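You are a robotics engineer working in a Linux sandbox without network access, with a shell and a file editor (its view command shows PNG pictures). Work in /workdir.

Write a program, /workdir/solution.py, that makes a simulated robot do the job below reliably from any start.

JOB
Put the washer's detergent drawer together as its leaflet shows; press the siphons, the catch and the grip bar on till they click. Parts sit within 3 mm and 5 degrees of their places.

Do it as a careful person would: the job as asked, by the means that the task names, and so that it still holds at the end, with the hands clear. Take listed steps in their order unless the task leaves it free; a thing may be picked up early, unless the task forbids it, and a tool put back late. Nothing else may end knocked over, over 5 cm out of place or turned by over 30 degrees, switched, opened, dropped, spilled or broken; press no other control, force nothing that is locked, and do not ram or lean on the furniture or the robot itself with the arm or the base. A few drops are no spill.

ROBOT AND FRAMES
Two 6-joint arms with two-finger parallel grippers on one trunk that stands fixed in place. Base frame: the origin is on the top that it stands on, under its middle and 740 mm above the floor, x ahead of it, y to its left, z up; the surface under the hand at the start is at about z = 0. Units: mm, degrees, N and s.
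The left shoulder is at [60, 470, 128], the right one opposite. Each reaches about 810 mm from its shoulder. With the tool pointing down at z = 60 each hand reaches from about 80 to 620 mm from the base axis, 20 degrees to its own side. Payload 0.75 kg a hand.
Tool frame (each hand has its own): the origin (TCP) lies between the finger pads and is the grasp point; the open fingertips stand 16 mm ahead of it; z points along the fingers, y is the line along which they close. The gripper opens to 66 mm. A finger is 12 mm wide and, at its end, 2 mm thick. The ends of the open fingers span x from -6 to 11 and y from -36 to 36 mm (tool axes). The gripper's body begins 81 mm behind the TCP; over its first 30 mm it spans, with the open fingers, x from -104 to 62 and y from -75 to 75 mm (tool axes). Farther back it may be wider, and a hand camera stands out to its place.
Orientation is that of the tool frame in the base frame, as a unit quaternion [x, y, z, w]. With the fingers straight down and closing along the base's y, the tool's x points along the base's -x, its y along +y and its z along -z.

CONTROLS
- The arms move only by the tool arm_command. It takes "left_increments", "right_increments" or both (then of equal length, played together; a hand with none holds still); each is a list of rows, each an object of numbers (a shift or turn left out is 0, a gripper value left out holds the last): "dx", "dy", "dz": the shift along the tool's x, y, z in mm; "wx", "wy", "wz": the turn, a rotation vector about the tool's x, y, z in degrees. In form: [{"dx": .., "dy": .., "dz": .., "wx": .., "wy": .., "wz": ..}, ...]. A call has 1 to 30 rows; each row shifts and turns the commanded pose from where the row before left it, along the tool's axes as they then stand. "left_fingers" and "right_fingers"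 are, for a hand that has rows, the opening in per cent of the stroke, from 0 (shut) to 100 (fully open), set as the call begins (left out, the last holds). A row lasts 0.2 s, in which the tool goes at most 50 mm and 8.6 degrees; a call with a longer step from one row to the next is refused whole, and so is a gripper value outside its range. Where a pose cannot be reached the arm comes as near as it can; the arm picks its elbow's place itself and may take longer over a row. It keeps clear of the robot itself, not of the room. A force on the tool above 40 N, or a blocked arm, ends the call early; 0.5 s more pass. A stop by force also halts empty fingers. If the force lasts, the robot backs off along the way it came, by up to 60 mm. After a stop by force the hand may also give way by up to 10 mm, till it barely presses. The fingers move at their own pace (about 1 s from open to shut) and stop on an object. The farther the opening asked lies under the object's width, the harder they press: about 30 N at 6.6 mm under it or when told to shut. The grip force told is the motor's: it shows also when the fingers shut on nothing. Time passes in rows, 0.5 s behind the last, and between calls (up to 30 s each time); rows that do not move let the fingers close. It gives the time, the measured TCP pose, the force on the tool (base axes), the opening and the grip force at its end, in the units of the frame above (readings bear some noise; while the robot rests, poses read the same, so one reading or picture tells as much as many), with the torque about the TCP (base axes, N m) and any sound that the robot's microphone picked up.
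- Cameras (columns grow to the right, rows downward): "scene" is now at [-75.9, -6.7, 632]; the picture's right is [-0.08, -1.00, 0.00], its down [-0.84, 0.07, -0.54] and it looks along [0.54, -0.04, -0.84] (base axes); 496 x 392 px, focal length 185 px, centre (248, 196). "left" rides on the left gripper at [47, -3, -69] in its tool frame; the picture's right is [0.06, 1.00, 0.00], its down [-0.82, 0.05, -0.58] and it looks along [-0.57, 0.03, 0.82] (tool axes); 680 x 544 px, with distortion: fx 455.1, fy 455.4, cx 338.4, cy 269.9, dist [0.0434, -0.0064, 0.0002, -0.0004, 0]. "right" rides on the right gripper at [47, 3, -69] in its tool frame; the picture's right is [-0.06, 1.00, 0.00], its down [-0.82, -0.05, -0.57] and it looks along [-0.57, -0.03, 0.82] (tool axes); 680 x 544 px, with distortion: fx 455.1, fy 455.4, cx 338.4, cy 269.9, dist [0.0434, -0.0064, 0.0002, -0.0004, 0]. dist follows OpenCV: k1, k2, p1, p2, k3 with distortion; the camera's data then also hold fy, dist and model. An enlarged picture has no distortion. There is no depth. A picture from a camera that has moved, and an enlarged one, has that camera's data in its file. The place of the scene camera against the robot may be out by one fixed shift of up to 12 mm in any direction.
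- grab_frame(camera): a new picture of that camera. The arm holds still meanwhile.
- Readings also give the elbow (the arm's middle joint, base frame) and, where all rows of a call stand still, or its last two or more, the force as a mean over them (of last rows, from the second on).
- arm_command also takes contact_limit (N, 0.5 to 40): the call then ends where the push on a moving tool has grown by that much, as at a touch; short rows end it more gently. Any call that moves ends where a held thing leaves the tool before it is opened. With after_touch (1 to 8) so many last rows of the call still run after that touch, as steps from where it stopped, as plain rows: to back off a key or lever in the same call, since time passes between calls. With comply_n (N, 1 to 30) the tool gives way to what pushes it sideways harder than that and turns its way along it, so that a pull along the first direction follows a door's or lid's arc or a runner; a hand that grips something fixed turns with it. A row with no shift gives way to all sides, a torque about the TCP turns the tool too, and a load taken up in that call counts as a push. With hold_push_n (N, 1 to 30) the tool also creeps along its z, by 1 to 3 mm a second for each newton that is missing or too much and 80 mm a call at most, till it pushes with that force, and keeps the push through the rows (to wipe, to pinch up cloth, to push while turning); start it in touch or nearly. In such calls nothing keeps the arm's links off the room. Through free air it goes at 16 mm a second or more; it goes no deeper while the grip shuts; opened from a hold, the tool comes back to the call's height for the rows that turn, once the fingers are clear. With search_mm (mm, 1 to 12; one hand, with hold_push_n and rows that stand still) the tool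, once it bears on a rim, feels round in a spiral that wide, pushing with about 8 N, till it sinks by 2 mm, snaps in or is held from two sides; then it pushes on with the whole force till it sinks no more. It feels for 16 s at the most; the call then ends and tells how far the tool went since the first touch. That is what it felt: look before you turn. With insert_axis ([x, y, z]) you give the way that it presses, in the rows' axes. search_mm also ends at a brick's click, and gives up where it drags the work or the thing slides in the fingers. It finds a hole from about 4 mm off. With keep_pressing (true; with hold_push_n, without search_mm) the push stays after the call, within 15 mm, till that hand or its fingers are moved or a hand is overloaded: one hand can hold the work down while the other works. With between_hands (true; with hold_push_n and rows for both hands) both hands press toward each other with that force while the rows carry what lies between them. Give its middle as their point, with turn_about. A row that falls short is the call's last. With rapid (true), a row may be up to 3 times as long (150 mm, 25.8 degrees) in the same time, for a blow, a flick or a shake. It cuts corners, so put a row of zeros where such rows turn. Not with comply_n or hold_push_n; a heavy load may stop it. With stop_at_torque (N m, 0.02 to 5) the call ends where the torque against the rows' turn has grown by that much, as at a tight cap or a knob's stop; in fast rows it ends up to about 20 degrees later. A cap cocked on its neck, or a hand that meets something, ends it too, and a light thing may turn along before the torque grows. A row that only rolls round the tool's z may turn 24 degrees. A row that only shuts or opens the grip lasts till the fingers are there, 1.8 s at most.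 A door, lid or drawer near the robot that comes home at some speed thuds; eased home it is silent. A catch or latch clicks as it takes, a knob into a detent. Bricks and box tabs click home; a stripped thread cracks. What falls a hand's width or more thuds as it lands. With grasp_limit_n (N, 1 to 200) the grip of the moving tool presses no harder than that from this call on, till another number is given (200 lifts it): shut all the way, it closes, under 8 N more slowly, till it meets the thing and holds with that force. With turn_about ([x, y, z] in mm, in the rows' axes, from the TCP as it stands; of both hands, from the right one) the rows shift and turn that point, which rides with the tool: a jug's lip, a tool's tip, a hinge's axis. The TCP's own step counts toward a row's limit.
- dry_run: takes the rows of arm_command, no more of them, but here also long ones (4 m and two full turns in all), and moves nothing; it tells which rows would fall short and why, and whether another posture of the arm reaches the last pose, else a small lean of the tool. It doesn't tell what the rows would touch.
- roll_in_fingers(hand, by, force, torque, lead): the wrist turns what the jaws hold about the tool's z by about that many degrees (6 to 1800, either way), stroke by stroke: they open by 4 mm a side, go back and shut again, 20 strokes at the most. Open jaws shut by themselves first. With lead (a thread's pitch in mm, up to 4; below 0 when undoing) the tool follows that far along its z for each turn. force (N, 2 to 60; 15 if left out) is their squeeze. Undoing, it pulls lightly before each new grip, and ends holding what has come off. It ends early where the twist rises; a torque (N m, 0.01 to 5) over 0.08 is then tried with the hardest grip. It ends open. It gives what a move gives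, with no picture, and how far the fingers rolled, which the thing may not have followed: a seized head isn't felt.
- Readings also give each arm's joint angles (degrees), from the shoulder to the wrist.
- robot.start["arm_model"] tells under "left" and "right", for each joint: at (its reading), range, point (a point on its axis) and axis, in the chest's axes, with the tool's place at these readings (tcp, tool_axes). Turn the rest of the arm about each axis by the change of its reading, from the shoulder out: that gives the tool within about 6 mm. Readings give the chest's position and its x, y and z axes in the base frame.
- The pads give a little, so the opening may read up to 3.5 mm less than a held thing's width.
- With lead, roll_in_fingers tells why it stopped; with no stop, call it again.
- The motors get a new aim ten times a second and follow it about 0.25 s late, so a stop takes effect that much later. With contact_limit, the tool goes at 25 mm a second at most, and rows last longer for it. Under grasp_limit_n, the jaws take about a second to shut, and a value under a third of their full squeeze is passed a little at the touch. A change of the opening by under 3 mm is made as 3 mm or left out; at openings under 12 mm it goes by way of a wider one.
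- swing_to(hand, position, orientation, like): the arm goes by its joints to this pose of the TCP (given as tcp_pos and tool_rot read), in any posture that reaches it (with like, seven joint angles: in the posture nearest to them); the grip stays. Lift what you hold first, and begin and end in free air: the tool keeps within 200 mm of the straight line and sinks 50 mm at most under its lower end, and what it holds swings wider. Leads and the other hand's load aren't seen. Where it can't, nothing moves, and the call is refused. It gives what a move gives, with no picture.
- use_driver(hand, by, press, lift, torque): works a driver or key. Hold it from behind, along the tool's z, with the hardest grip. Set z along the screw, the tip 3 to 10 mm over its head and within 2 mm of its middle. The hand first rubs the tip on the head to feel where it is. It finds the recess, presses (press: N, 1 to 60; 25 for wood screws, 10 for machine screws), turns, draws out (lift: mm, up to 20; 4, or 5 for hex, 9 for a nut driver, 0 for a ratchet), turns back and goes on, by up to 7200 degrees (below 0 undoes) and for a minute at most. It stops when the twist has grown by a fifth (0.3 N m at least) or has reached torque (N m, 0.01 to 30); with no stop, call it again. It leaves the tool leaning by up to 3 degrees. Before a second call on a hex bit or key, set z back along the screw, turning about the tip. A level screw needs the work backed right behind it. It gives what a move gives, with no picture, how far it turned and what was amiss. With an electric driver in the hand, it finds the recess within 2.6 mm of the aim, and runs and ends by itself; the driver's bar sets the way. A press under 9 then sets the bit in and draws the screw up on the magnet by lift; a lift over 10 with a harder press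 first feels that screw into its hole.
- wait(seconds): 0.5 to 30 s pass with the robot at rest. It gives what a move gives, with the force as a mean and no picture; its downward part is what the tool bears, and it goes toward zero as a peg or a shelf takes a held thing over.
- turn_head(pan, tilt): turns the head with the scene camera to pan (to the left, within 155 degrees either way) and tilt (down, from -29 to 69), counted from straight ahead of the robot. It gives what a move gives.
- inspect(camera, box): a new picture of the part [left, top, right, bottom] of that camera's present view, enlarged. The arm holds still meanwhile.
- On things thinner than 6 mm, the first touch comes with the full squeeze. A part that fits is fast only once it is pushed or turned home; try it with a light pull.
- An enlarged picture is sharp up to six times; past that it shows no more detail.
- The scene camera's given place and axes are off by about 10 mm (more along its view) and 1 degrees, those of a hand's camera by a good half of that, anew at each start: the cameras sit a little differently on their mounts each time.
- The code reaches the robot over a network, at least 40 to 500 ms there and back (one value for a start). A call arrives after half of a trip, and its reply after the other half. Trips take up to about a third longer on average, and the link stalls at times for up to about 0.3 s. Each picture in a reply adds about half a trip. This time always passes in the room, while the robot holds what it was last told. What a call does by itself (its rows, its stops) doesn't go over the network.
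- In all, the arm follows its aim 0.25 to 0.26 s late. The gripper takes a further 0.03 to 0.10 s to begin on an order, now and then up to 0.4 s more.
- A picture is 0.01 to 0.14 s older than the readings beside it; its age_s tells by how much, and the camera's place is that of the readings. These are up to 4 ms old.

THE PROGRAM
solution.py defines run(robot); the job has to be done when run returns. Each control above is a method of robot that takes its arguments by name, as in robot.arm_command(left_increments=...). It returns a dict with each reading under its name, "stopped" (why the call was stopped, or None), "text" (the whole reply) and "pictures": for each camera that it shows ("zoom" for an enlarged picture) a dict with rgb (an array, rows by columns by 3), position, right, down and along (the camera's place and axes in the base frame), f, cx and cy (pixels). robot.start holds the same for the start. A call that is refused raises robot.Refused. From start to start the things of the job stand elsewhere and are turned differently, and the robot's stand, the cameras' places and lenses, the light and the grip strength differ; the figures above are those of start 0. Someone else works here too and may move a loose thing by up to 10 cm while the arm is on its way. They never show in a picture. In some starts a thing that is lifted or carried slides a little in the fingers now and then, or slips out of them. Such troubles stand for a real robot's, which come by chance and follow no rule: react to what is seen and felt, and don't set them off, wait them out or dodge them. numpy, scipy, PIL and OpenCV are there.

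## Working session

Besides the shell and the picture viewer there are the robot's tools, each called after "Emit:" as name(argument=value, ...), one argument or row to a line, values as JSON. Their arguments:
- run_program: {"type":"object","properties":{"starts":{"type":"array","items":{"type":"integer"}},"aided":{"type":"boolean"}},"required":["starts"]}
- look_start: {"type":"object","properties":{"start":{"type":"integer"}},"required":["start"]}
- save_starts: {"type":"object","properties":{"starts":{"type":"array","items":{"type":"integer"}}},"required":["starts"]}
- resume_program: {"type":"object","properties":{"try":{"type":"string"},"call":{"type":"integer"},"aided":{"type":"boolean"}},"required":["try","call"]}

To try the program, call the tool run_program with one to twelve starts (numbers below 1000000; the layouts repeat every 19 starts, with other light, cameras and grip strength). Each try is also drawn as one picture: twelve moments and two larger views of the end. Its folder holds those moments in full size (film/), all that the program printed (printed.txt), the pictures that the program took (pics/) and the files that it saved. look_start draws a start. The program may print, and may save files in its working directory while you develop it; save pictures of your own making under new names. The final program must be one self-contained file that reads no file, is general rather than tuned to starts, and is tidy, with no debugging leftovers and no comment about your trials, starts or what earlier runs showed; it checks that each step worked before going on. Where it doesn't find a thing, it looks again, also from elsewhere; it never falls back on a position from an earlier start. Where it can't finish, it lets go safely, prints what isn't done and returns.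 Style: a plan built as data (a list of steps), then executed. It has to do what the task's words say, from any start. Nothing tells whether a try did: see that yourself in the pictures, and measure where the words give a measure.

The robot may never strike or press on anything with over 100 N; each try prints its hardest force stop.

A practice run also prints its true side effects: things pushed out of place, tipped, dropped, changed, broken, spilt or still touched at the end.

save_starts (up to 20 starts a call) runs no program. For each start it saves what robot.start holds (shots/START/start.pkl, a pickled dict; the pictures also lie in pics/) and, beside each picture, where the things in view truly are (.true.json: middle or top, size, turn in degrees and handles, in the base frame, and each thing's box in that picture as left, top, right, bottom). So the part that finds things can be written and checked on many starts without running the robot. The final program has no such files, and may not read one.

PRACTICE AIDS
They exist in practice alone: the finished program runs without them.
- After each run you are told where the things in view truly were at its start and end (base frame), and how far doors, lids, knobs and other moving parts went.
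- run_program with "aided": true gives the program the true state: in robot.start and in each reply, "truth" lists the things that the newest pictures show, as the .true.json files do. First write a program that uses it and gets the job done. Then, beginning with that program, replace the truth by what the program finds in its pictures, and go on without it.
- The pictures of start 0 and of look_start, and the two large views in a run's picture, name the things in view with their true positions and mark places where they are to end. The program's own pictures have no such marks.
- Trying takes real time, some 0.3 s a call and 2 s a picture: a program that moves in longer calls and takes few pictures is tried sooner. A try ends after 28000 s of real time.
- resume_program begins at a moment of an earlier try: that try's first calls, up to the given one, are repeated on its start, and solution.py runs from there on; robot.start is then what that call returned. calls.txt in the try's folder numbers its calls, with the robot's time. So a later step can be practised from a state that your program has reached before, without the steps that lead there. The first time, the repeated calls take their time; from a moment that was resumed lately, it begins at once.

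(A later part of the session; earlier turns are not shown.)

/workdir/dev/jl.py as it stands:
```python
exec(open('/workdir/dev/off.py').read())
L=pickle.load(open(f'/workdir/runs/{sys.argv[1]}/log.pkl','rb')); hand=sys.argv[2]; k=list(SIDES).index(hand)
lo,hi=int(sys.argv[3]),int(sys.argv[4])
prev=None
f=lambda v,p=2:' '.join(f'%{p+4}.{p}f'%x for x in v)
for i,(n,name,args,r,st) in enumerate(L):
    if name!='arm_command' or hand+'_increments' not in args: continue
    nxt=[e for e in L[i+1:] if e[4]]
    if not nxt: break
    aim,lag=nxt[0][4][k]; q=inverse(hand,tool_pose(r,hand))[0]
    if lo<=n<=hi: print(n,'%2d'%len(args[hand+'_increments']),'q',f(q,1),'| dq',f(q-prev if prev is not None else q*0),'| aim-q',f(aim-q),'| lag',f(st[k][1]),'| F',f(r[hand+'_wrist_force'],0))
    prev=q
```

```bash
cd /workdir; for s in 0 1 2; do cut -c1-200 runs/019_start$s/dev.txt | grep -v '^[a-z]'; done; python3 dev/jl.py 019_start1 right 0 30
```

```text
[1 1s] time_s: 1.0
[4 9s] time_s: 8.7
[14 29s] 0 J3 92 1.7/5.1 0.3/6.2 1.2/5.8 0.3/4.9 1.1/4.5 lag [ 0.02 -1.37 -0.49 -0.02 -0.09  0.02]
[18 35s] 0 J3 92 2.8/-0.5 0.9/-1.5 1.8/-1.7 1.1/-1.0 0.4/-1.0 lag [-0.01 -1.36 -0.22 -0.09 -0.09 -0.12]
[26 49s] 1 J3 77 1.3/-1.4 1.0/0.7 0.9/0.7 0.6/0.4 2.2/-0.7 lag [-0.   -1.15 -0.4  -0.22  0.11 -0.01]
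[30 54s] 1 J3 77 2.6/-4.0 0.9/0.9 1.1/1.0 1.0/0.8 0.4/0.4 lag [-0.03 -1.15 -0.53 -0.25  0.01  0.24]
[38 69s] 2 J3 92 0.7/-1.0 0.5/-0.5 0.6/-0.6 0.7/-0.7 1.0/-1.0 lag [-0.12 -0.97 -0.26  0.13 -0.21 -0.15]
[42 75s] 2 J3 93 2.2/-4.6 1.1/1.0 1.1/1.1 0.7/0.8 0.2/0.2 lag [-0.1  -0.96 -0.41  0.06 -0.28 -0.25]
[50 89s] 3 J3 61 1.4/-0.1 1.1/-0.0 1.0/0.1 0.9/0.3 0.9/0.4 lag [-0.01 -1.18 -0.54 -0.3   0.32  0.02]
[55 96s] 3 J3 61 1.8/-3.7 0.9/-0.3 2.1/0.7 0.6/0.1 0.5/0.0 lag [-0.18 -1.2  -0.54  0.05 -0.18 -0.39]
[63 110s] 4 J3 73 1.1/-0.5 1.0/-0.0 1.2/-0.2 0.9/-0.2 0.8/0.1 lag [-0.09 -1.14 -0.61 -0.12  0.17 -0.11]
[66 115s] 4 J3 74 1.6/-4.0 0.7/-1.4 0.7/-0.9 0.3/-0.8 lag [-0.08 -1.11 -0.52 -0.02  0.13 -0.08]
[74 130s] 5 J3 98 1.6/-0.3 0.6/-0.4 0.6/-0.3 0.6/-0.4 0.6/-0.4 lag [-0.24 -0.94 -0.37  0.63  0.17 -0.56]
[79 137s] 5 J3 99 3.1/-4.3 0.8/-0.4 1.0/0.1 0.7/-0.0 0.6/-0.1 lag [-0.11 -0.91 -0.37  0.43 -0.26 -0.45]
[82 146s] 6 J3 89 0.4/0.7 lag [-0.08 -1.02 -0.37  0.14 -0.16 -0.3 ]
[86 152s] 6 J3 90 0.9/-3.3 1.2/-2.6 0.8/-1.5 0.6/-1.0 0.4/-0.6 lag [-0.13 -0.96 -0.05 -0.08 -0.43  0.04]
[1 2s] time_s: 1.5
[4 10s] time_s: 9.8

[14 30s] 0 J3 82 1.4/6.2 1.1/7.0 1.2/7.0 0.8/4.2 2.3/4.6 lag [-0.   -1.56 -0.26  0.01 -0.26 -0.07]
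[18 36s] 0 J3 83 1.1/-2.5 2.1/0.1 0.7/-0.5 0.6/-0.5 0.3/-0.4 lag [-0.13 -1.49 -0.42  0.26  0.04 -0.38]
[22 46s] 1 J3 98 2.0/-2.1 0.4/-0.2 lag [-0.04 -1.19 -0.35  0.32  0.   -0.14]
[25 50s] 1 J3 98 1.0/-4.2 1.3/-1.0 0.6/-0.4 0.4/-0.3 lag [-0.09 -1.18 -0.3   0.29  0.16 -0.12]
[33 64s] 2 J3 89 1.0/-0.7 0.7/-0.2 0.8/-0.3 0.7/-0.4 0.6/-0.5 lag [ 0.09 -1.08 -0.19 -0.01 -0.26  0.23]
[38 71s] 2 J3 90 1.5/-4.6 1.6/0.5 0.8/0.8 0.7/0.8 2.7/1.6 lag [-0.14 -1.13 -0.37  0.27  0.08 -0.31]
[44 84s] 3 J3 72 1.6/-1.3 1.5/-0.1 1.2/0.2 0.4/0.2 lag [-0.15 -1.33 -0.19 -0.01 -0.12 -0.18]
[45 85s] 3 J3 73 0.7/-3.8 0.2/-0.5 lag [-0.12 -1.36 -0.09 -0.14 -0.21 -0.06]
[53 100s] 4 J3 87 1.1/0.9 0.4/1.2 0.5/1.0 0.8/1.0 0.9/0.8 lag [-0.12 -1.08 -0.53  0.24  0.05  0.05]
[57 106s] 4 J3 87 0.8/-4.6 1.6/-3.5 2.6/-3.2 0.5/-1.0 0.4/-0.9 lag [ 0.08 -1.02 -0.18  0.05 -0.14  0.19]
[61 116s] 5 J3 89 1.8/-0.4 0.3/-0.5 lag [ 0.09 -1.01 -0.3  -0.12 -0.12  0.18]
[66 123s] 5 J3 90 1.4/-4.5 1.4/-2.5 1.1/0.2 0.8/0.6 0.6/0.5 lag [ 0.2  -0.95 -0.42 -0.12  0.11  0.12]
[74 138s] 6 J3 89 2.5/-0.1 1.2/0.3 1.1/0.1 0.9/0.1 1.3/-0.8 lag [ 0.01 -1.08 -0.16 -0.29  0.07  0.17]
[79 145s] 6 J3 90 0.4/-4.5 0.9/-2.7 2.4/-0.8 1.8/-0.4 0.9/0.8 lag [-0.13 -1.07 -0.07 -0.4   0.23  0.05]
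[1 1s] time_s: 0.9
[4 8s] time_s: 7.6

[14 27s] 0 J3 94 2.2/6.6 1.1/6.1 1.2/5.7 0.6/4.4 0.3/3.8 lag [ 0.09 -1.36 -0.42  0.13 -0.13 -0.09]
[19 33s] 0 J3 94 2.5/-0.7 1.3/-0.0 1.5/-0.0 1.2/-0.0 1.1/-0.0 lag [-0.18 -1.37 -0.48  0.49  0.27 -0.39]
[27 45s] 1 J3 84 1.6/-0.3 1.3/0.1 1.2/-0.0 1.0/-0.3 2.0/-0.8 lag [-0.03 -1.21 -0.22 -0.19 -0.27  0.16]
[32 51s] 1 J3 84 1.6/-4.6 1.5/-1.1 1.0/-1.0 1.0/-0.8 0.5/-0.6 lag [ 0.03 -1.16 -0.1   0.1  -0.38  0.1 ]
[37 61s] 2 J3 92 0.7/0.2 0.6/0.4 0.5/0.3 lag [ 0.06 -1.   -0.36  0.08 -0.22 -0.13]
[39 64s] 2 J3 93 1.6/-3.7 1.1/-1.8 0.3/0.4 lag [ 0.09 -0.97 -0.36  0.08 -0.16 -0.2 ]
[46 75s] 3 J3 87 1.8/0.8 1.5/1.3 1.0/0.2 0.8/0.0 0.4/0.3 lag [-0.14 -1.03 -0.44  0.03 -0.04 -0.13]
[51 81s] 3 J3 88 2.4/-3.7 1.1/-1.8 1.2/0.1 1.0/0.4 0.9/0.2 lag [ 0.02 -1.01 -0.48  0.09 -0.01 -0.08]
[59 94s] 4 J3 59 1.0/1.4 0.6/-0.6 0.7/-0.7 0.6/-0.4 1.1/1.3 lag [ 0.09 -1.16 -0.35 -0.28 -0.05 -0.04]
[61 97s] 4 J3 60 1.6/-4.2 0.8/-3.1 0.3/-0.2 lag [ 0.05 -1.12 -0.3  -0.13 -0.15 -0.16]
[64 104s] 5 J3 99 0.5/0.3 lag [-0.07 -1.08 -0.26  0.37 -0.24 -0.62]
[69 110s] 5 J3 100 1.4/-3.7 1.2/-2.0 1.0/-2.1 0.9/-1.8 1.8/-0.1 lag [ 0.1  -0.98 -0.15 -0.06 -0.35 -0.08]
[77 123s] 6 J3 91 0.8/1.6 1.3/1.9 1.3/-0.1 1.0/-0.3 1.1/0.2 lag [-0.1  -0.91 -0.52  0.06 -0.05 -0.17]
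[81 128s] 6 J3 92 1.3/-4.1 1.3/-2.1 1.0/0.5 1.3/0.8 0.4/-0.1 lag [ 0.05 -0.85 -0.63 -0.01  0.07  0.12]
5  8 q  37.6 -28.6 111.4  -0.1  97.6  14.6 | dq   0.00  -0.00   0.00  -0.00   0.00   0.00 | aim-q  -0.45  -0.89  -0.12   0.08  -0.08  -0.69 | lag   0.00   0.00   0.00   0.00   0.00   0.00 | F    4    5    5
6  8 q  14.2 -28.6 111.4  -0.0  97.5  14.0 | dq -23.41   0.01   0.01   0.03  -0.07  -0.68 | aim-q  -0.41  -0.16  -0.90   0.06   0.18  -0.19 | lag  -0.14  -0.01  -0.13   0.02   0.02  -0.18 | F   -6   -0   -5
7 14 q  49.3  -2.9 108.7  -7.0  42.7  11.7 | dq  35.06  25.66  -2.72  -6.95 -54.85  -2.23 | aim-q   0.09   0.18  -1.29   0.26  -0.42  -0.30 | lag  -0.19  -0.02  -0.27   0.02   0.06  -0.16 | F   -5   -7   -2
8  8 q  53.5  23.0  78.3  -9.1  47.3  16.2 | dq   4.24  25.93 -30.38  -2.17   4.59   4.50 | aim-q  -0.07  -0.46  -0.95   0.05   0.01   0.02 | lag  -0.13  -0.22  -0.48   0.12  -0.04  -0.18 | F   -7  -11   -4
9  5 q  53.4  24.3  82.2 -10.4  41.5  17.9 | dq  -0.05   1.34   3.80  -1.27  -5.77   1.64 | aim-q  -0.16  -0.53   0.19   0.31  -0.39  -0.15 | lag  -0.15  -0.55  -0.52   0.12  -0.07  -0.14 | F    1    2    3
10  3 q  53.3  24.3  82.4 -10.0  41.3  17.6 | dq  -0.10  -0.03   0.20   0.41  -0.23  -0.30 | aim-q  -0.04  -2.45   0.10   0.13  -0.15   0.01 | lag  -0.15  -0.80  -0.41   0.20  -0.12  -0.17 | F    3    4   -2
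11  3 q  53.4  24.3  82.4 -10.2  41.3  17.8 | dq   0.02  -0.03   0.04  -0.20   0.06   0.24 | aim-q   0.01  -2.67   0.00   0.18  -0.09  -0.09 | lag  -0.11  -1.04  -0.35   0.16  -0.11  -0.11 | F    6    8   -1
12  3 q  53.3  23.9  82.5 -10.0  41.3  17.6 | dq  -0.03  -0.36   0.11   0.23   0.02  -0.18 | aim-q   0.05  -2.54  -0.10   0.02  -0.14   0.01 | lag  -0.09  -1.27  -0.31   0.18  -0.11  -0.12 | F    8   12    0
13  3 q  53.3  23.8  82.5  -9.8  41.8  17.5 | dq  -0.04  -0.07   0.01   0.22   0.41  -0.16 | aim-q   0.14  -2.60  -0.21  -0.31  -0.56   0.26 | lag  -0.06  -1.40  -0.29   0.12  -0.12  -0.08 | F    1    1   -5
14  3 q  53.4  23.7  82.5 -10.2  41.4  18.0 | dq   0.13  -0.17  -0.03  -0.41  -0.38   0.56 | aim-q   0.07  -2.53  -0.18  -0.05  -0.44  -0.17 | lag  -0.01  -1.50  -0.28   0.01  -0.25   0.01 | F    5    5   -2
15  3 q  53.4  23.6  83.1  -9.8  40.6  17.4 | dq  -0.03  -0.06   0.67   0.37  -0.80  -0.67 | aim-q  -0.17  -1.39  -0.23  -0.14  -0.06   0.12 | lag  -0.00  -1.56  -0.26   0.01  -0.26  -0.07 | F    4    7    1
16  3 q  53.3  23.6  83.3 -10.2  40.2  17.9 | dq  -0.10  -0.05   0.11  -0.40  -0.34   0.50 | aim-q  -0.23  -1.47  -0.49   0.38   0.09  -0.52 | lag  -0.05  -1.52  -0.39  -0.08  -0.11   0.06 | F    3    4    0
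17  3 q  53.3  23.5  83.3 -10.2  40.2  17.9 | dq  -0.01  -0.02   0.02   0.00  -0.01  -0.01 | aim-q  -0.11  -1.47  -0.40   0.20   0.15  -0.36 | lag  -0.10  -1.50  -0.44   0.12   0.00  -0.20 | F    4    5    1
18  3 q  53.3  23.5  83.3 -10.4  40.3  18.0 | dq   0.05  -0.00   0.01  -0.18   0.07   0.15 | aim-q  -0.16  -1.47  -0.37   0.43   0.07  -0.58 | lag  -0.10  -1.49  -0.43   0.15   0.05  -0.25 | F    3    4    1
19 14 q  23.7  -8.1 116.9  48.3  58.0 -86.5 | dq -29.64 -31.62  33.64  58.68  17.69 -104.50 | aim-q  -0.17  -1.43  -0.04   0.64   0.26  -0.61 | lag  -0.13  -1.49  -0.42   0.26   0.04  -0.38 | F    8    6    1
20  8 q  35.4  14.4  94.7  46.8  50.5 -77.1 | dq  11.75  22.44 -22.27  -1.47  -7.51   9.40 | aim-q   0.18  -0.33  -0.85   0.04  -0.17   0.23 | lag  -0.11  -1.21  -0.40   0.35   0.07  -0.43 | F   -8   -7   -2
21  6 q  35.5  16.8  97.9  50.7  46.4 -83.1 | dq   0.07   2.43   3.22   3.91  -4.03  -5.99 | aim-q   0.13  -0.30   0.06   0.22  -0.13   0.22 | lag  -0.05  -1.20  -0.44   0.28   0.04  -0.26 | F    3    1    5
22  3 q  35.7  16.8  98.0  50.3  46.4 -82.4 | dq   0.21   0.01   0.10  -0.48  -0.04   0.73 | aim-q  -0.00  -1.17  -0.12   0.34  -0.07  -0.12 | lag  -0.02  -1.19  -0.39   0.24   0.03  -0.09 | F    1   -0   -0
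23  3 q  35.7  17.3  98.0  51.0  45.8 -83.0 | dq   0.02   0.52   0.05   0.74  -0.57  -0.62 | aim-q  -0.10  -0.35   0.04   0.43   0.02  -0.35 | lag  -0.04  -1.19  -0.35   0.32   0.00  -0.14 | F   -2   -1    2
24  3 q  35.7  17.3  98.1  51.0  45.9 -83.1 | dq  -0.01  -0.00   0.07  -0.03   0.10  -0.14 | aim-q  -0.09  -1.18  -0.19   0.22   0.26  -0.02 | lag  -0.05  -1.19  -0.30   0.33   0.05  -0.18 | F    4    3    0
25  3 q  35.7  17.3  98.1  50.9  45.9 -83.0 | dq   0.01  -0.03   0.05  -0.04  -0.05   0.10 | aim-q  -0.12  -1.16  -0.26   0.29   0.28  -0.11 | lag  -0.06  -1.19  -0.30   0.29   0.10  -0.11 | F    1    2    0
26  9 q  39.7  -8.9 110.8  20.9  60.4 -52.0 | dq   3.93 -26.17  12.61 -30.09  14.48  31.06 | aim-q  -0.09  -1.68   0.06  -0.02   0.22  -0.06 | lag  -0.09  -1.18  -0.30   0.29   0.16  -0.12 | F    8    6    2
27  8 q  46.8  15.7  85.4  18.0  59.2 -43.9 | dq   7.11  24.57 -25.36  -2.91  -1.12   8.10 | aim-q  -0.05  -0.15  -1.10   0.08   0.21   0.13 | lag  -0.12  -1.07  -0.29   0.22   0.14  -0.12 | F   -7   -9   -2
28  6 q  46.8  17.5  89.1  19.3  53.9 -46.2 | dq  -0.02   1.79   3.69   1.34  -5.30  -2.29 | aim-q  -0.16  -0.32   0.19   0.16  -0.21  -0.00 | lag  -0.13  -1.05  -0.44   0.20   0.20  -0.07 | F    1    3    4
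29  3 q  46.4  17.5  89.1  19.6  54.2 -46.5 | dq  -0.31   0.03   0.04   0.36   0.27  -0.36 | aim-q   0.07  -1.11  -0.21  -0.23  -0.10   0.38 | lag  -0.14  -1.09  -0.35   0.17   0.12  -0.03 | F   -1   -0   -0
30  3 q  46.4  17.5  89.1  19.6  54.2 -46.5 | dq  -0.01   0.01  -0.03  -0.00   0.03  -0.00 | aim-q   0.14  -1.09  -0.22  -0.11  -0.27   0.32 | lag  -0.03  -1.10  -0.33  -0.01   0.01   0.15 | F   -1   -3   -1
```

```bash
cd /workdir; ls dev; wc -l dev/[a-z]_*.py; cat dev/mk.sh; cat dev/a_geom.py dev/b_models.py
```

```text
a_geom.py
b_models.py
base0.py
bundle.py
c_vision.py
d_arm.py
devtail.txt
e_arm.py
f_parts.py
g_bench.py
h_grasp.py
i_hands.py
j_plan.py
jl.py
k0.py
loc9.pkl
loc9.py
loc9b.py
measure.py
mk.sh
mont.py
off.py
t_servo.txt
v0.py
  269 dev/a_geom.py
   73 dev/b_models.py
  326 dev/c_vision.py
  108 dev/d_arm.py
  208 dev/e_arm.py
  184 dev/f_parts.py
  304 dev/g_bench.py
  127 dev/h_grasp.py
   93 dev/i_hands.py
   25 dev/j_plan.py
 1717 total
#!/bin/bash
# usage: mk.sh experiment_file
cd /workdir; { echo "import os; os.environ['OPENBLAS_NUM_THREADS']='1'"; cat dev/[a-z]_*.py | sed 's/^def run(robot)/def real_run(robot)/'; cat dev/devtail.txt; cat $1; } > solution.py; python3 -c "import ast;ast.parse(open('/workdir/solution.py').read())"
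"""Puts the washer's detergent drawer together, in the order of its leaflet.

Every part has a small model made of boxes and cylinders. The hand cameras fit these models to the
edges in their pictures; one hand carries a part while the other watches it from the side, and the
part is steered into its place on the drawer body by what both cameras measure.
Units are mm, degrees and N. Poses are 4 x 4 matrices.
"""
import itertools
from dataclasses import dataclass, field
from functools import cache, cached_property

import cv2
import numpy as np
from scipy.spatial import ConvexHull
from scipy.spatial.distance import cdist
from scipy.spatial.transform import Rotation

# ---------------------------------------------------------------- poses

UP = np.array([0.0, 0.0, 1.0])


def rot(vector):
    return cv2.Rodrigues(np.radians(np.asarray(vector, float)))[0]


def rot_x(angle):
    return rot([angle, 0, 0])


def rot_y(angle):
    return rot([0, angle, 0])


def rot_z(angle):
    return rot([0, 0, angle])


def rotvec(pose):
    return np.degrees(Rotation.from_matrix(pose[:3, :3]).as_rotvec())


def frame(point=(0, 0, 0), axes=None):
    pose = np.eye(4)
    pose[:3, 3] = point
    if axes is not None:
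        pose[:3, :3] = axes
    return pose


def inv(pose):
    return frame(-pose[:3, :3].T @ pose[:3, 3], pose[:3, :3].T)


def apply(pose, points):
    return np.asarray(points, float) @ pose[:3, :3].T + pose[:3, 3]


def unit(vector):
    vector = np.asarray(vector, float)
    return vector / (np.linalg.norm(vector, axis=-1, keepdims=True) + 1e-12)


def norm(vector):
    return float(np.linalg.norm(vector))


def shifted(pose, shift):
    return frame(shift) @ pose


def nudged(pose, twist, pivot=None):
    """The pose shifted by twist[:3] and turned by twist[3:] about a pivot (its origin if none)."""
    pivot = pose[:3, 3] if pivot is None else pivot
    turn = rot(twist[3:])
    return frame(turn @ (pose[:3, 3] - pivot) + pivot + twist[:3], turn @ pose[:3, :3])


def twist_between(start, end, pivot=None):
    """The twist with which `nudged` takes start to end."""
    pivot = start[:3, 3] if pivot is None else pivot
    motion = end @ inv(start)
    return np.r_[apply(motion, pivot) - pivot, rotvec(motion)]


def blend(start, end, share):
    return nudged(start, share * twist_between(start, end))


def angle_between(first, second):
    return float(np.degrees(np.arccos(np.clip(unit(first) @ unit(second), -1, 1))))


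# ---------------------------------------------------------------- shapes

def box(x, y, z, bevel=0.0):
    """A box between the given (low, high) pairs; a single number is a width about zero."""
    spans = [(-s / 2, s / 2) if np.isscalar(s) else (min(s), max(s)) for s in (x, y, z)]
    return [s[0] for s in spans] + [s[1] for s in spans] + [bevel]


def rod(radius, z, x=0.0, y=0.0, chamfer=0.0):
    """An upright cylinder, with a chamfer round its top."""
    return [x, y, radius, z[0], z[1], chamfer]


def ring(radius, z, x=0.0, y=0.0, spacing=0.8):
    """Points and tangents of a level circle."""
    angles = np.linspace(0, 2 * np.pi, 4 * int(2 + np.pi * radius / spacing / 2), endpoint=False)
    out = np.stack([np.cos(angles), np.sin(angles), 0 * angles], 1)
    return out * radius + [x, y, z], np.cross(UP, out)


def line(start, end):
    """Points and tangents of a straight edge."""
    shares = spread(0, 1, 1 / norm(end - start))
    return start + shares[:, None] * (end - start), np.tile(unit(end - start), (len(shares), 1))


def outline(x, y, z):
    """The edges of a level rectangle."""
    corners = np.array([[x[0], y[0], z], [x[1], y[0], z], [x[1], y[1], z], [x[0], y[1], z]], float)
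    return [line(start, end) for start, end in zip(corners, np.roll(corners, -1, 0))]


def spread(low, high, spacing):
    count = max(1, int(round((high - low) / spacing)))
    return low + (np.arange(count) + 0.5) * (high - low) / count


class Shape:
    """A union of boxes and upright cylinders, with the edges that a camera can see on it."""

    def __init__(self, boxes=(), rods=(), marks=(), spacing=1.0):
        self.boxes = np.array(boxes, float).reshape(-1, 7)
        self.rods = np.array(rods, float).reshape(-1, 6)
        self.marks = marks
        self.spacing = spacing
        corners = [np.array(list(itertools.product(*zip(b[:3], b[3:6])))) for b in self.boxes]
        corners += [np.concatenate([ring(r, z, x, y, r / 2)[0] for z in (low, high)])
                    for x, y, r, low, high, _ in self.rods]
        self.splits = np.cumsum([len(hull) for hull in corners])[:-1]
        self.corners = np.concatenate(corners)
        self.low, self.high = self.corners.min(0), self.corners.max(0)
        self.middle = (self.low + self.high) / 2
        self.radius = norm(self.high - self.middle)
        self.bounds = self if len(corners) == 1 else Shape([[*self.low, *self.high, 0]])
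        self.creases = None

    def distance(self, points):
        """Signed distance of points from the surface."""
        best = np.full(len(points), np.inf)
        if len(self.boxes):
            over = np.maximum(self.boxes[:, :3] - points[:, None], points[:, None] - self.boxes[:, 3:6])
            outside = np.sqrt((np.maximum(over, 0) ** 2).sum(2))
            best = (outside + np.minimum(over.max(2), 0)).min(1)
        for x, y, radius, low, high, _ in self.rods:
            side = np.hypot(points[:, 0] - x, points[:, 1] - y) - radius
            end = np.maximum(low - points[:, 2], points[:, 2] - high)
            gap = np.hypot(np.maximum(side, 0), np.maximum(end, 0)) + np.minimum(np.maximum(side, end), 0)
            best = np.minimum(best, gap)
        return best

    def hides(self, points, eye, margin=-0.05):
        """Which points are hidden from the eye by this shape, grown by a margin."""
        rays = (points - eye).astype(np.float32)
        rays[np.abs(rays) < 1e-6] = 1e-6
        hidden = np.zeros(len(points), bool)
        if len(self.boxes):
            enter, leave = np.float32(0), np.float32(1)
            for axis in range(3):
                step = 1 / rays[:, axis]
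                low = np.outer((self.boxes[:, axis] - margin - eye[axis]).astype(np.float32), step)
                high = np.outer((self.boxes[:, axis + 3] + margin - eye[axis]).astype(np.float32), step)
                enter = np.maximum(enter, np.minimum(low, high))
                leave = np.minimum(leave, np.maximum(low, high))
            hidden |= (enter < leave).any(0)
        rays = rays.astype(float)
        for x, y, radius, low, high, chamfer in self.rods:
            offset = eye[:2] - [x, y]
            square, along = (rays[:, :2] ** 2).sum(1), rays[:, :2] @ offset
            root = np.sqrt(np.maximum(along ** 2 - square * (offset @ offset - (radius + margin) ** 2), 0))
            ends = np.outer([low - margin - eye[2], high - chamfer + margin - eye[2]], 1 / rays[:, 2])
            enter = np.maximum(np.maximum((-along - root) / square, ends.min(0)), 0)
            hidden |= enter < np.minimum(np.minimum((-along + root) / square, ends.max(0)), 1)
        return hidden

    def raw_creases(self):
        """Rows of point, tangent, the two face normals and the bevel, along all edges of the solids."""
        rows = []

        def add(points, tangents, first, second, bevel):
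            parts = [np.broadcast_to(part, points.shape) for part in (points, tangents, first, second)]
            rows.append(np.concatenate(parts + [np.full((len(points), 1), bevel)], 1))

        axes = np.eye(3)
        for b in self.boxes:
            for axis, one, two in itertools.product(range(3), (0, 1), (0, 1)):
                i, j = (axis + 1) % 3, (axis + 2) % 3
                steps = spread(b[axis] + b[6], b[axis + 3] - b[6], self.spacing)
                points = np.outer(steps, axes[axis]) + axes[i] * b[i + 3 * one] + axes[j] * b[j + 3 * two]
                add(points, axes[axis], axes[i] * (2 * one - 1), axes[j] * (2 * two - 1), b[6])
        for x, y, radius, low, high, chamfer in self.rods:
            for size, height, side in ((radius, low, -1), (radius - chamfer, high, 1)):
                points, tangents = ring(size, height, x, y)
                out = np.cross(tangents, UP)
                add(points, tangents, unit(out + UP) if chamfer and side > 0 else out, side * UP, 0)
        return np.concatenate(rows)

    def free_creases(self, rows):
        """Which of these lie on an outer edge of the whole shape."""
        points, first, second = rows[:, :3], rows[:, 6:9], rows[:, 9:12]
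        probes = (first + second, first - second, second - first)
        free = np.all([self.distance(points + 0.1 * probe) > 0 for probe in probes], 0)
        return free | (np.abs((first * second).sum(1)) > 0.5)

    def edges(self, eye):
        """Points, tangents and outward normals (zero off the outline) of the edges that face the eye."""
        if self.creases is None:
            rows = self.raw_creases()
            self.creases = rows[self.free_creases(rows)]
        points, tangents, first, second = np.split(self.creases[:, :12], 4, 1)
        sight = unit(eye - points)
        facing = np.stack([(first * sight).sum(1), (second * sight).sum(1)])
        rim = facing.min(0) < 0.03
        out = unit(np.cross(tangents, sight))
        out *= np.sign((out * (first + second)).sum(1))[:, None]
        rounding = np.where(rim[:, None], out, unit(first + second)) - first - second
        keep = facing.max(0) > 0
        found = [(points[keep], (rounding * self.creases[:, 12:])[keep], tangents[keep], (out * rim[:, None])[keep])]
        for x, y, radius, low, high, chamfer in self.rods:
            offset = eye[:2] - [x, y]
            if norm(offset) > 1.5 * radius:
                heights = np.outer(spread(low, high - chamfer, 0.8), UP)
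                for side in (-1, 1):
                    angle = np.arctan2(offset[1], offset[0]) + side * np.arccos(radius / norm(offset))
                    out = np.array([np.cos(angle), np.sin(angle), 0]) + 0 * heights
                    found.append((heights + [x, y, 0] + radius * out, 0 * out, UP + 0 * out, out))
        found += [(points, 0 * points, tangents, 0 * points) for points, tangents in self.marks]
        return [np.concatenate(part) for part in zip(*found)]

    @cache
    def skin(self, spacing):
        """Points spread over the surface."""
        points = []
        for b in self.boxes:
            steps = [np.linspace(b[i], b[i + 3], 2 + int((b[i + 3] - b[i]) / spacing)) for i in range(3)]
            grid = np.stack(np.meshgrid(*steps), -1).reshape(-1, 3)
            points.append(grid[((grid == b[:3]) | (grid == b[3:6])).any(1)])
        for x, y, radius, low, high, _ in self.rods:
            heights = np.linspace(low, high, 2 + int((high - low) / spacing))
            points += [ring(radius, z, x, y, spacing)[0] for z in heights]
        return np.concatenate(points)


class Screen:
    """A convex piece of the robot, in a camera's frame, that hides what lies behind it."""

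    def __init__(self, corners, margin):
        planes = np.unique(ConvexHull(corners).equations.round(5), axis=0)
        self.normals, self.limits = planes[:, :3], margin - planes[:, 3]

    def hides(self, points):
        rates = points @ self.normals.T
        shares = self.limits / np.where(np.abs(rates) < 1e-9, 1e-9, rates)
        enter = np.where(rates < 0, shares, 0).max(1, initial=0)
        return enter < np.where(rates >= 0, shares, 1).min(1, initial=1)


# ---------------------------------------------------------------- the parts
# A part's z points up and its x and y lie along the body's once it is fitted.

SIGNS = (-1, 1)
BOARD_TOP, MAT_TOP = 9.0, 11.0
BOARD_X, BOARD_Y = (-178, 158), (-400, 420)
RACKS = {"long divider": (-134.5, 0), "liquid flap": (-70, 310), "short divider": (-130, 310)}


def body_shape():
    """The drawer body: x across it, y along it toward the front panel, z up from its underside."""
    boxes = [box(132, 260, (0.5, 4), 0.6)]
    for side in SIGNS:
        boxes += [box((62.9 * side, 66 * side), 260, (4, 52), 0.6),
                  box(125.8, (126.9 * side, 130 * side), (4, 52), 0.6),
                  box((38 * side, 42 * side), (130, 134), (0.5, 50), 0.9),
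                  box((38 * side, 47.9 * side), (134, 137), (0.5, 50), 0.9)]
        boxes += [box((5 + 1.95 * way, 5 + 5.05 * way), (120.7 * side, 126.9 * side), (4, 48), 0.9) for way in SIGNS]
        boxes += [box((-62.9, -56.7), (y + 1.95 * side, y + 5.05 * side), (4, 48), 0.9) for y in (-45, 45)]
    boxes += [box((14, 56), (y - 1.5, y + 1.5), (4, 16), 0.9) for y in (110, 26, 20, -44)]
    boxes += [box((28, 42), (-97, -73), (4, 36), 0.9), box((32, 38), (-93, -77), (36, 48), 0.9)]
    strokes = [edge for y in (-84.8, -3.2, 3.2) for edge in outline((-37.5, -22), (y - 1.6, y + 1.6), 4.2)]
    return Shape(boxes, marks=strokes)


def board_shape():
    """The board with its mat, racks and pegs, from the table's top under the middle of the drawer."""
    boxes = [box(BOARD_X, BOARD_Y, (0, BOARD_TOP), 1.0), box(170, (-150, 175), (BOARD_TOP, MAT_TOP), 0.3)]
    for side, end in itertools.product(SIGNS, SIGNS):
        for (x, y), half in zip(RACKS.values(), (95, 20, 20)):
            boxes.append(box((x + 2 * side, x + 10 * side), (y + end * half - 5, y + end * half + 5), (9, 23), 0.8))
    boxes += [box((45, 75), (241.5 + 8 * side, 241.5 + 16 * side), (9, 21), 0.8) for side in SIGNS]
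    return Shape(boxes, [rod(4.4, (9, 23), x, -325, 1.0) for x in (-5, 85)], spacing=2.0)


def long_divider_shape():
    ribs = [box((-7.6, -1.5), (y + 1.95 * side, y + 5.05 * side), (0, 44), 0.9) for y in (-45, 45) for side in SIGNS]
    return Shape([box(3, 253, (0, 48), 0.6)] + ribs)


def plate_shape():
    return Shape([box(65.1, 3, (0, 48), 0.6), box(24, 3, (48, 62), 0.6)], spacing=0.7)


def cup_shape(length):
    boxes, half = [box(54, length, (0, 3), 0.6)], length / 2
    for side in SIGNS:
        end = ((half - 3) * side, half * side)
        boxes += [box((24 * side, 27 * side), length, (3, 42), 0.6), box(48, end, (3, 42), 0.6),
                  box(24, end, (42, 60), 0.6)]
    return Shape(boxes, [rod(8, (3, 6)), rod(5, (6, 38), chamfer=0.9)])


def siphon_shape():
    return Shape(rods=[rod(8.5, (0, 32)), rod(14, (32, 35)), rod(8, (35, 53), chamfer=1.6)], spacing=0.8)


def catch_shape():
    return Shape([box(13, 23, (0, 13), 0.7), box(18, 32, (13, 24.3), 0.7)],
                 marks=outline((-3.7, 3.7), (-8.5, 8.5), -0.01), spacing=0.5)


def panel_shape():
    boxes = [box(152, 14, (0, 66), 2.5)]
    for side in SIGNS:
        boxes += [box((48.5 * side, 52 * side), (-11, -7), (0, 50), 0.6),
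                  box((42.5 * side, 52 * side), (-14, -11), (0, 50), 0.6)]
    return Shape(boxes, [rod(3, (66, 74), 30 * side, 0, 1.0) for side in SIGNS])


def bar_shape():
    return Shape([box(90, 16, (0, 15), 1.0)], spacing=0.7)
```

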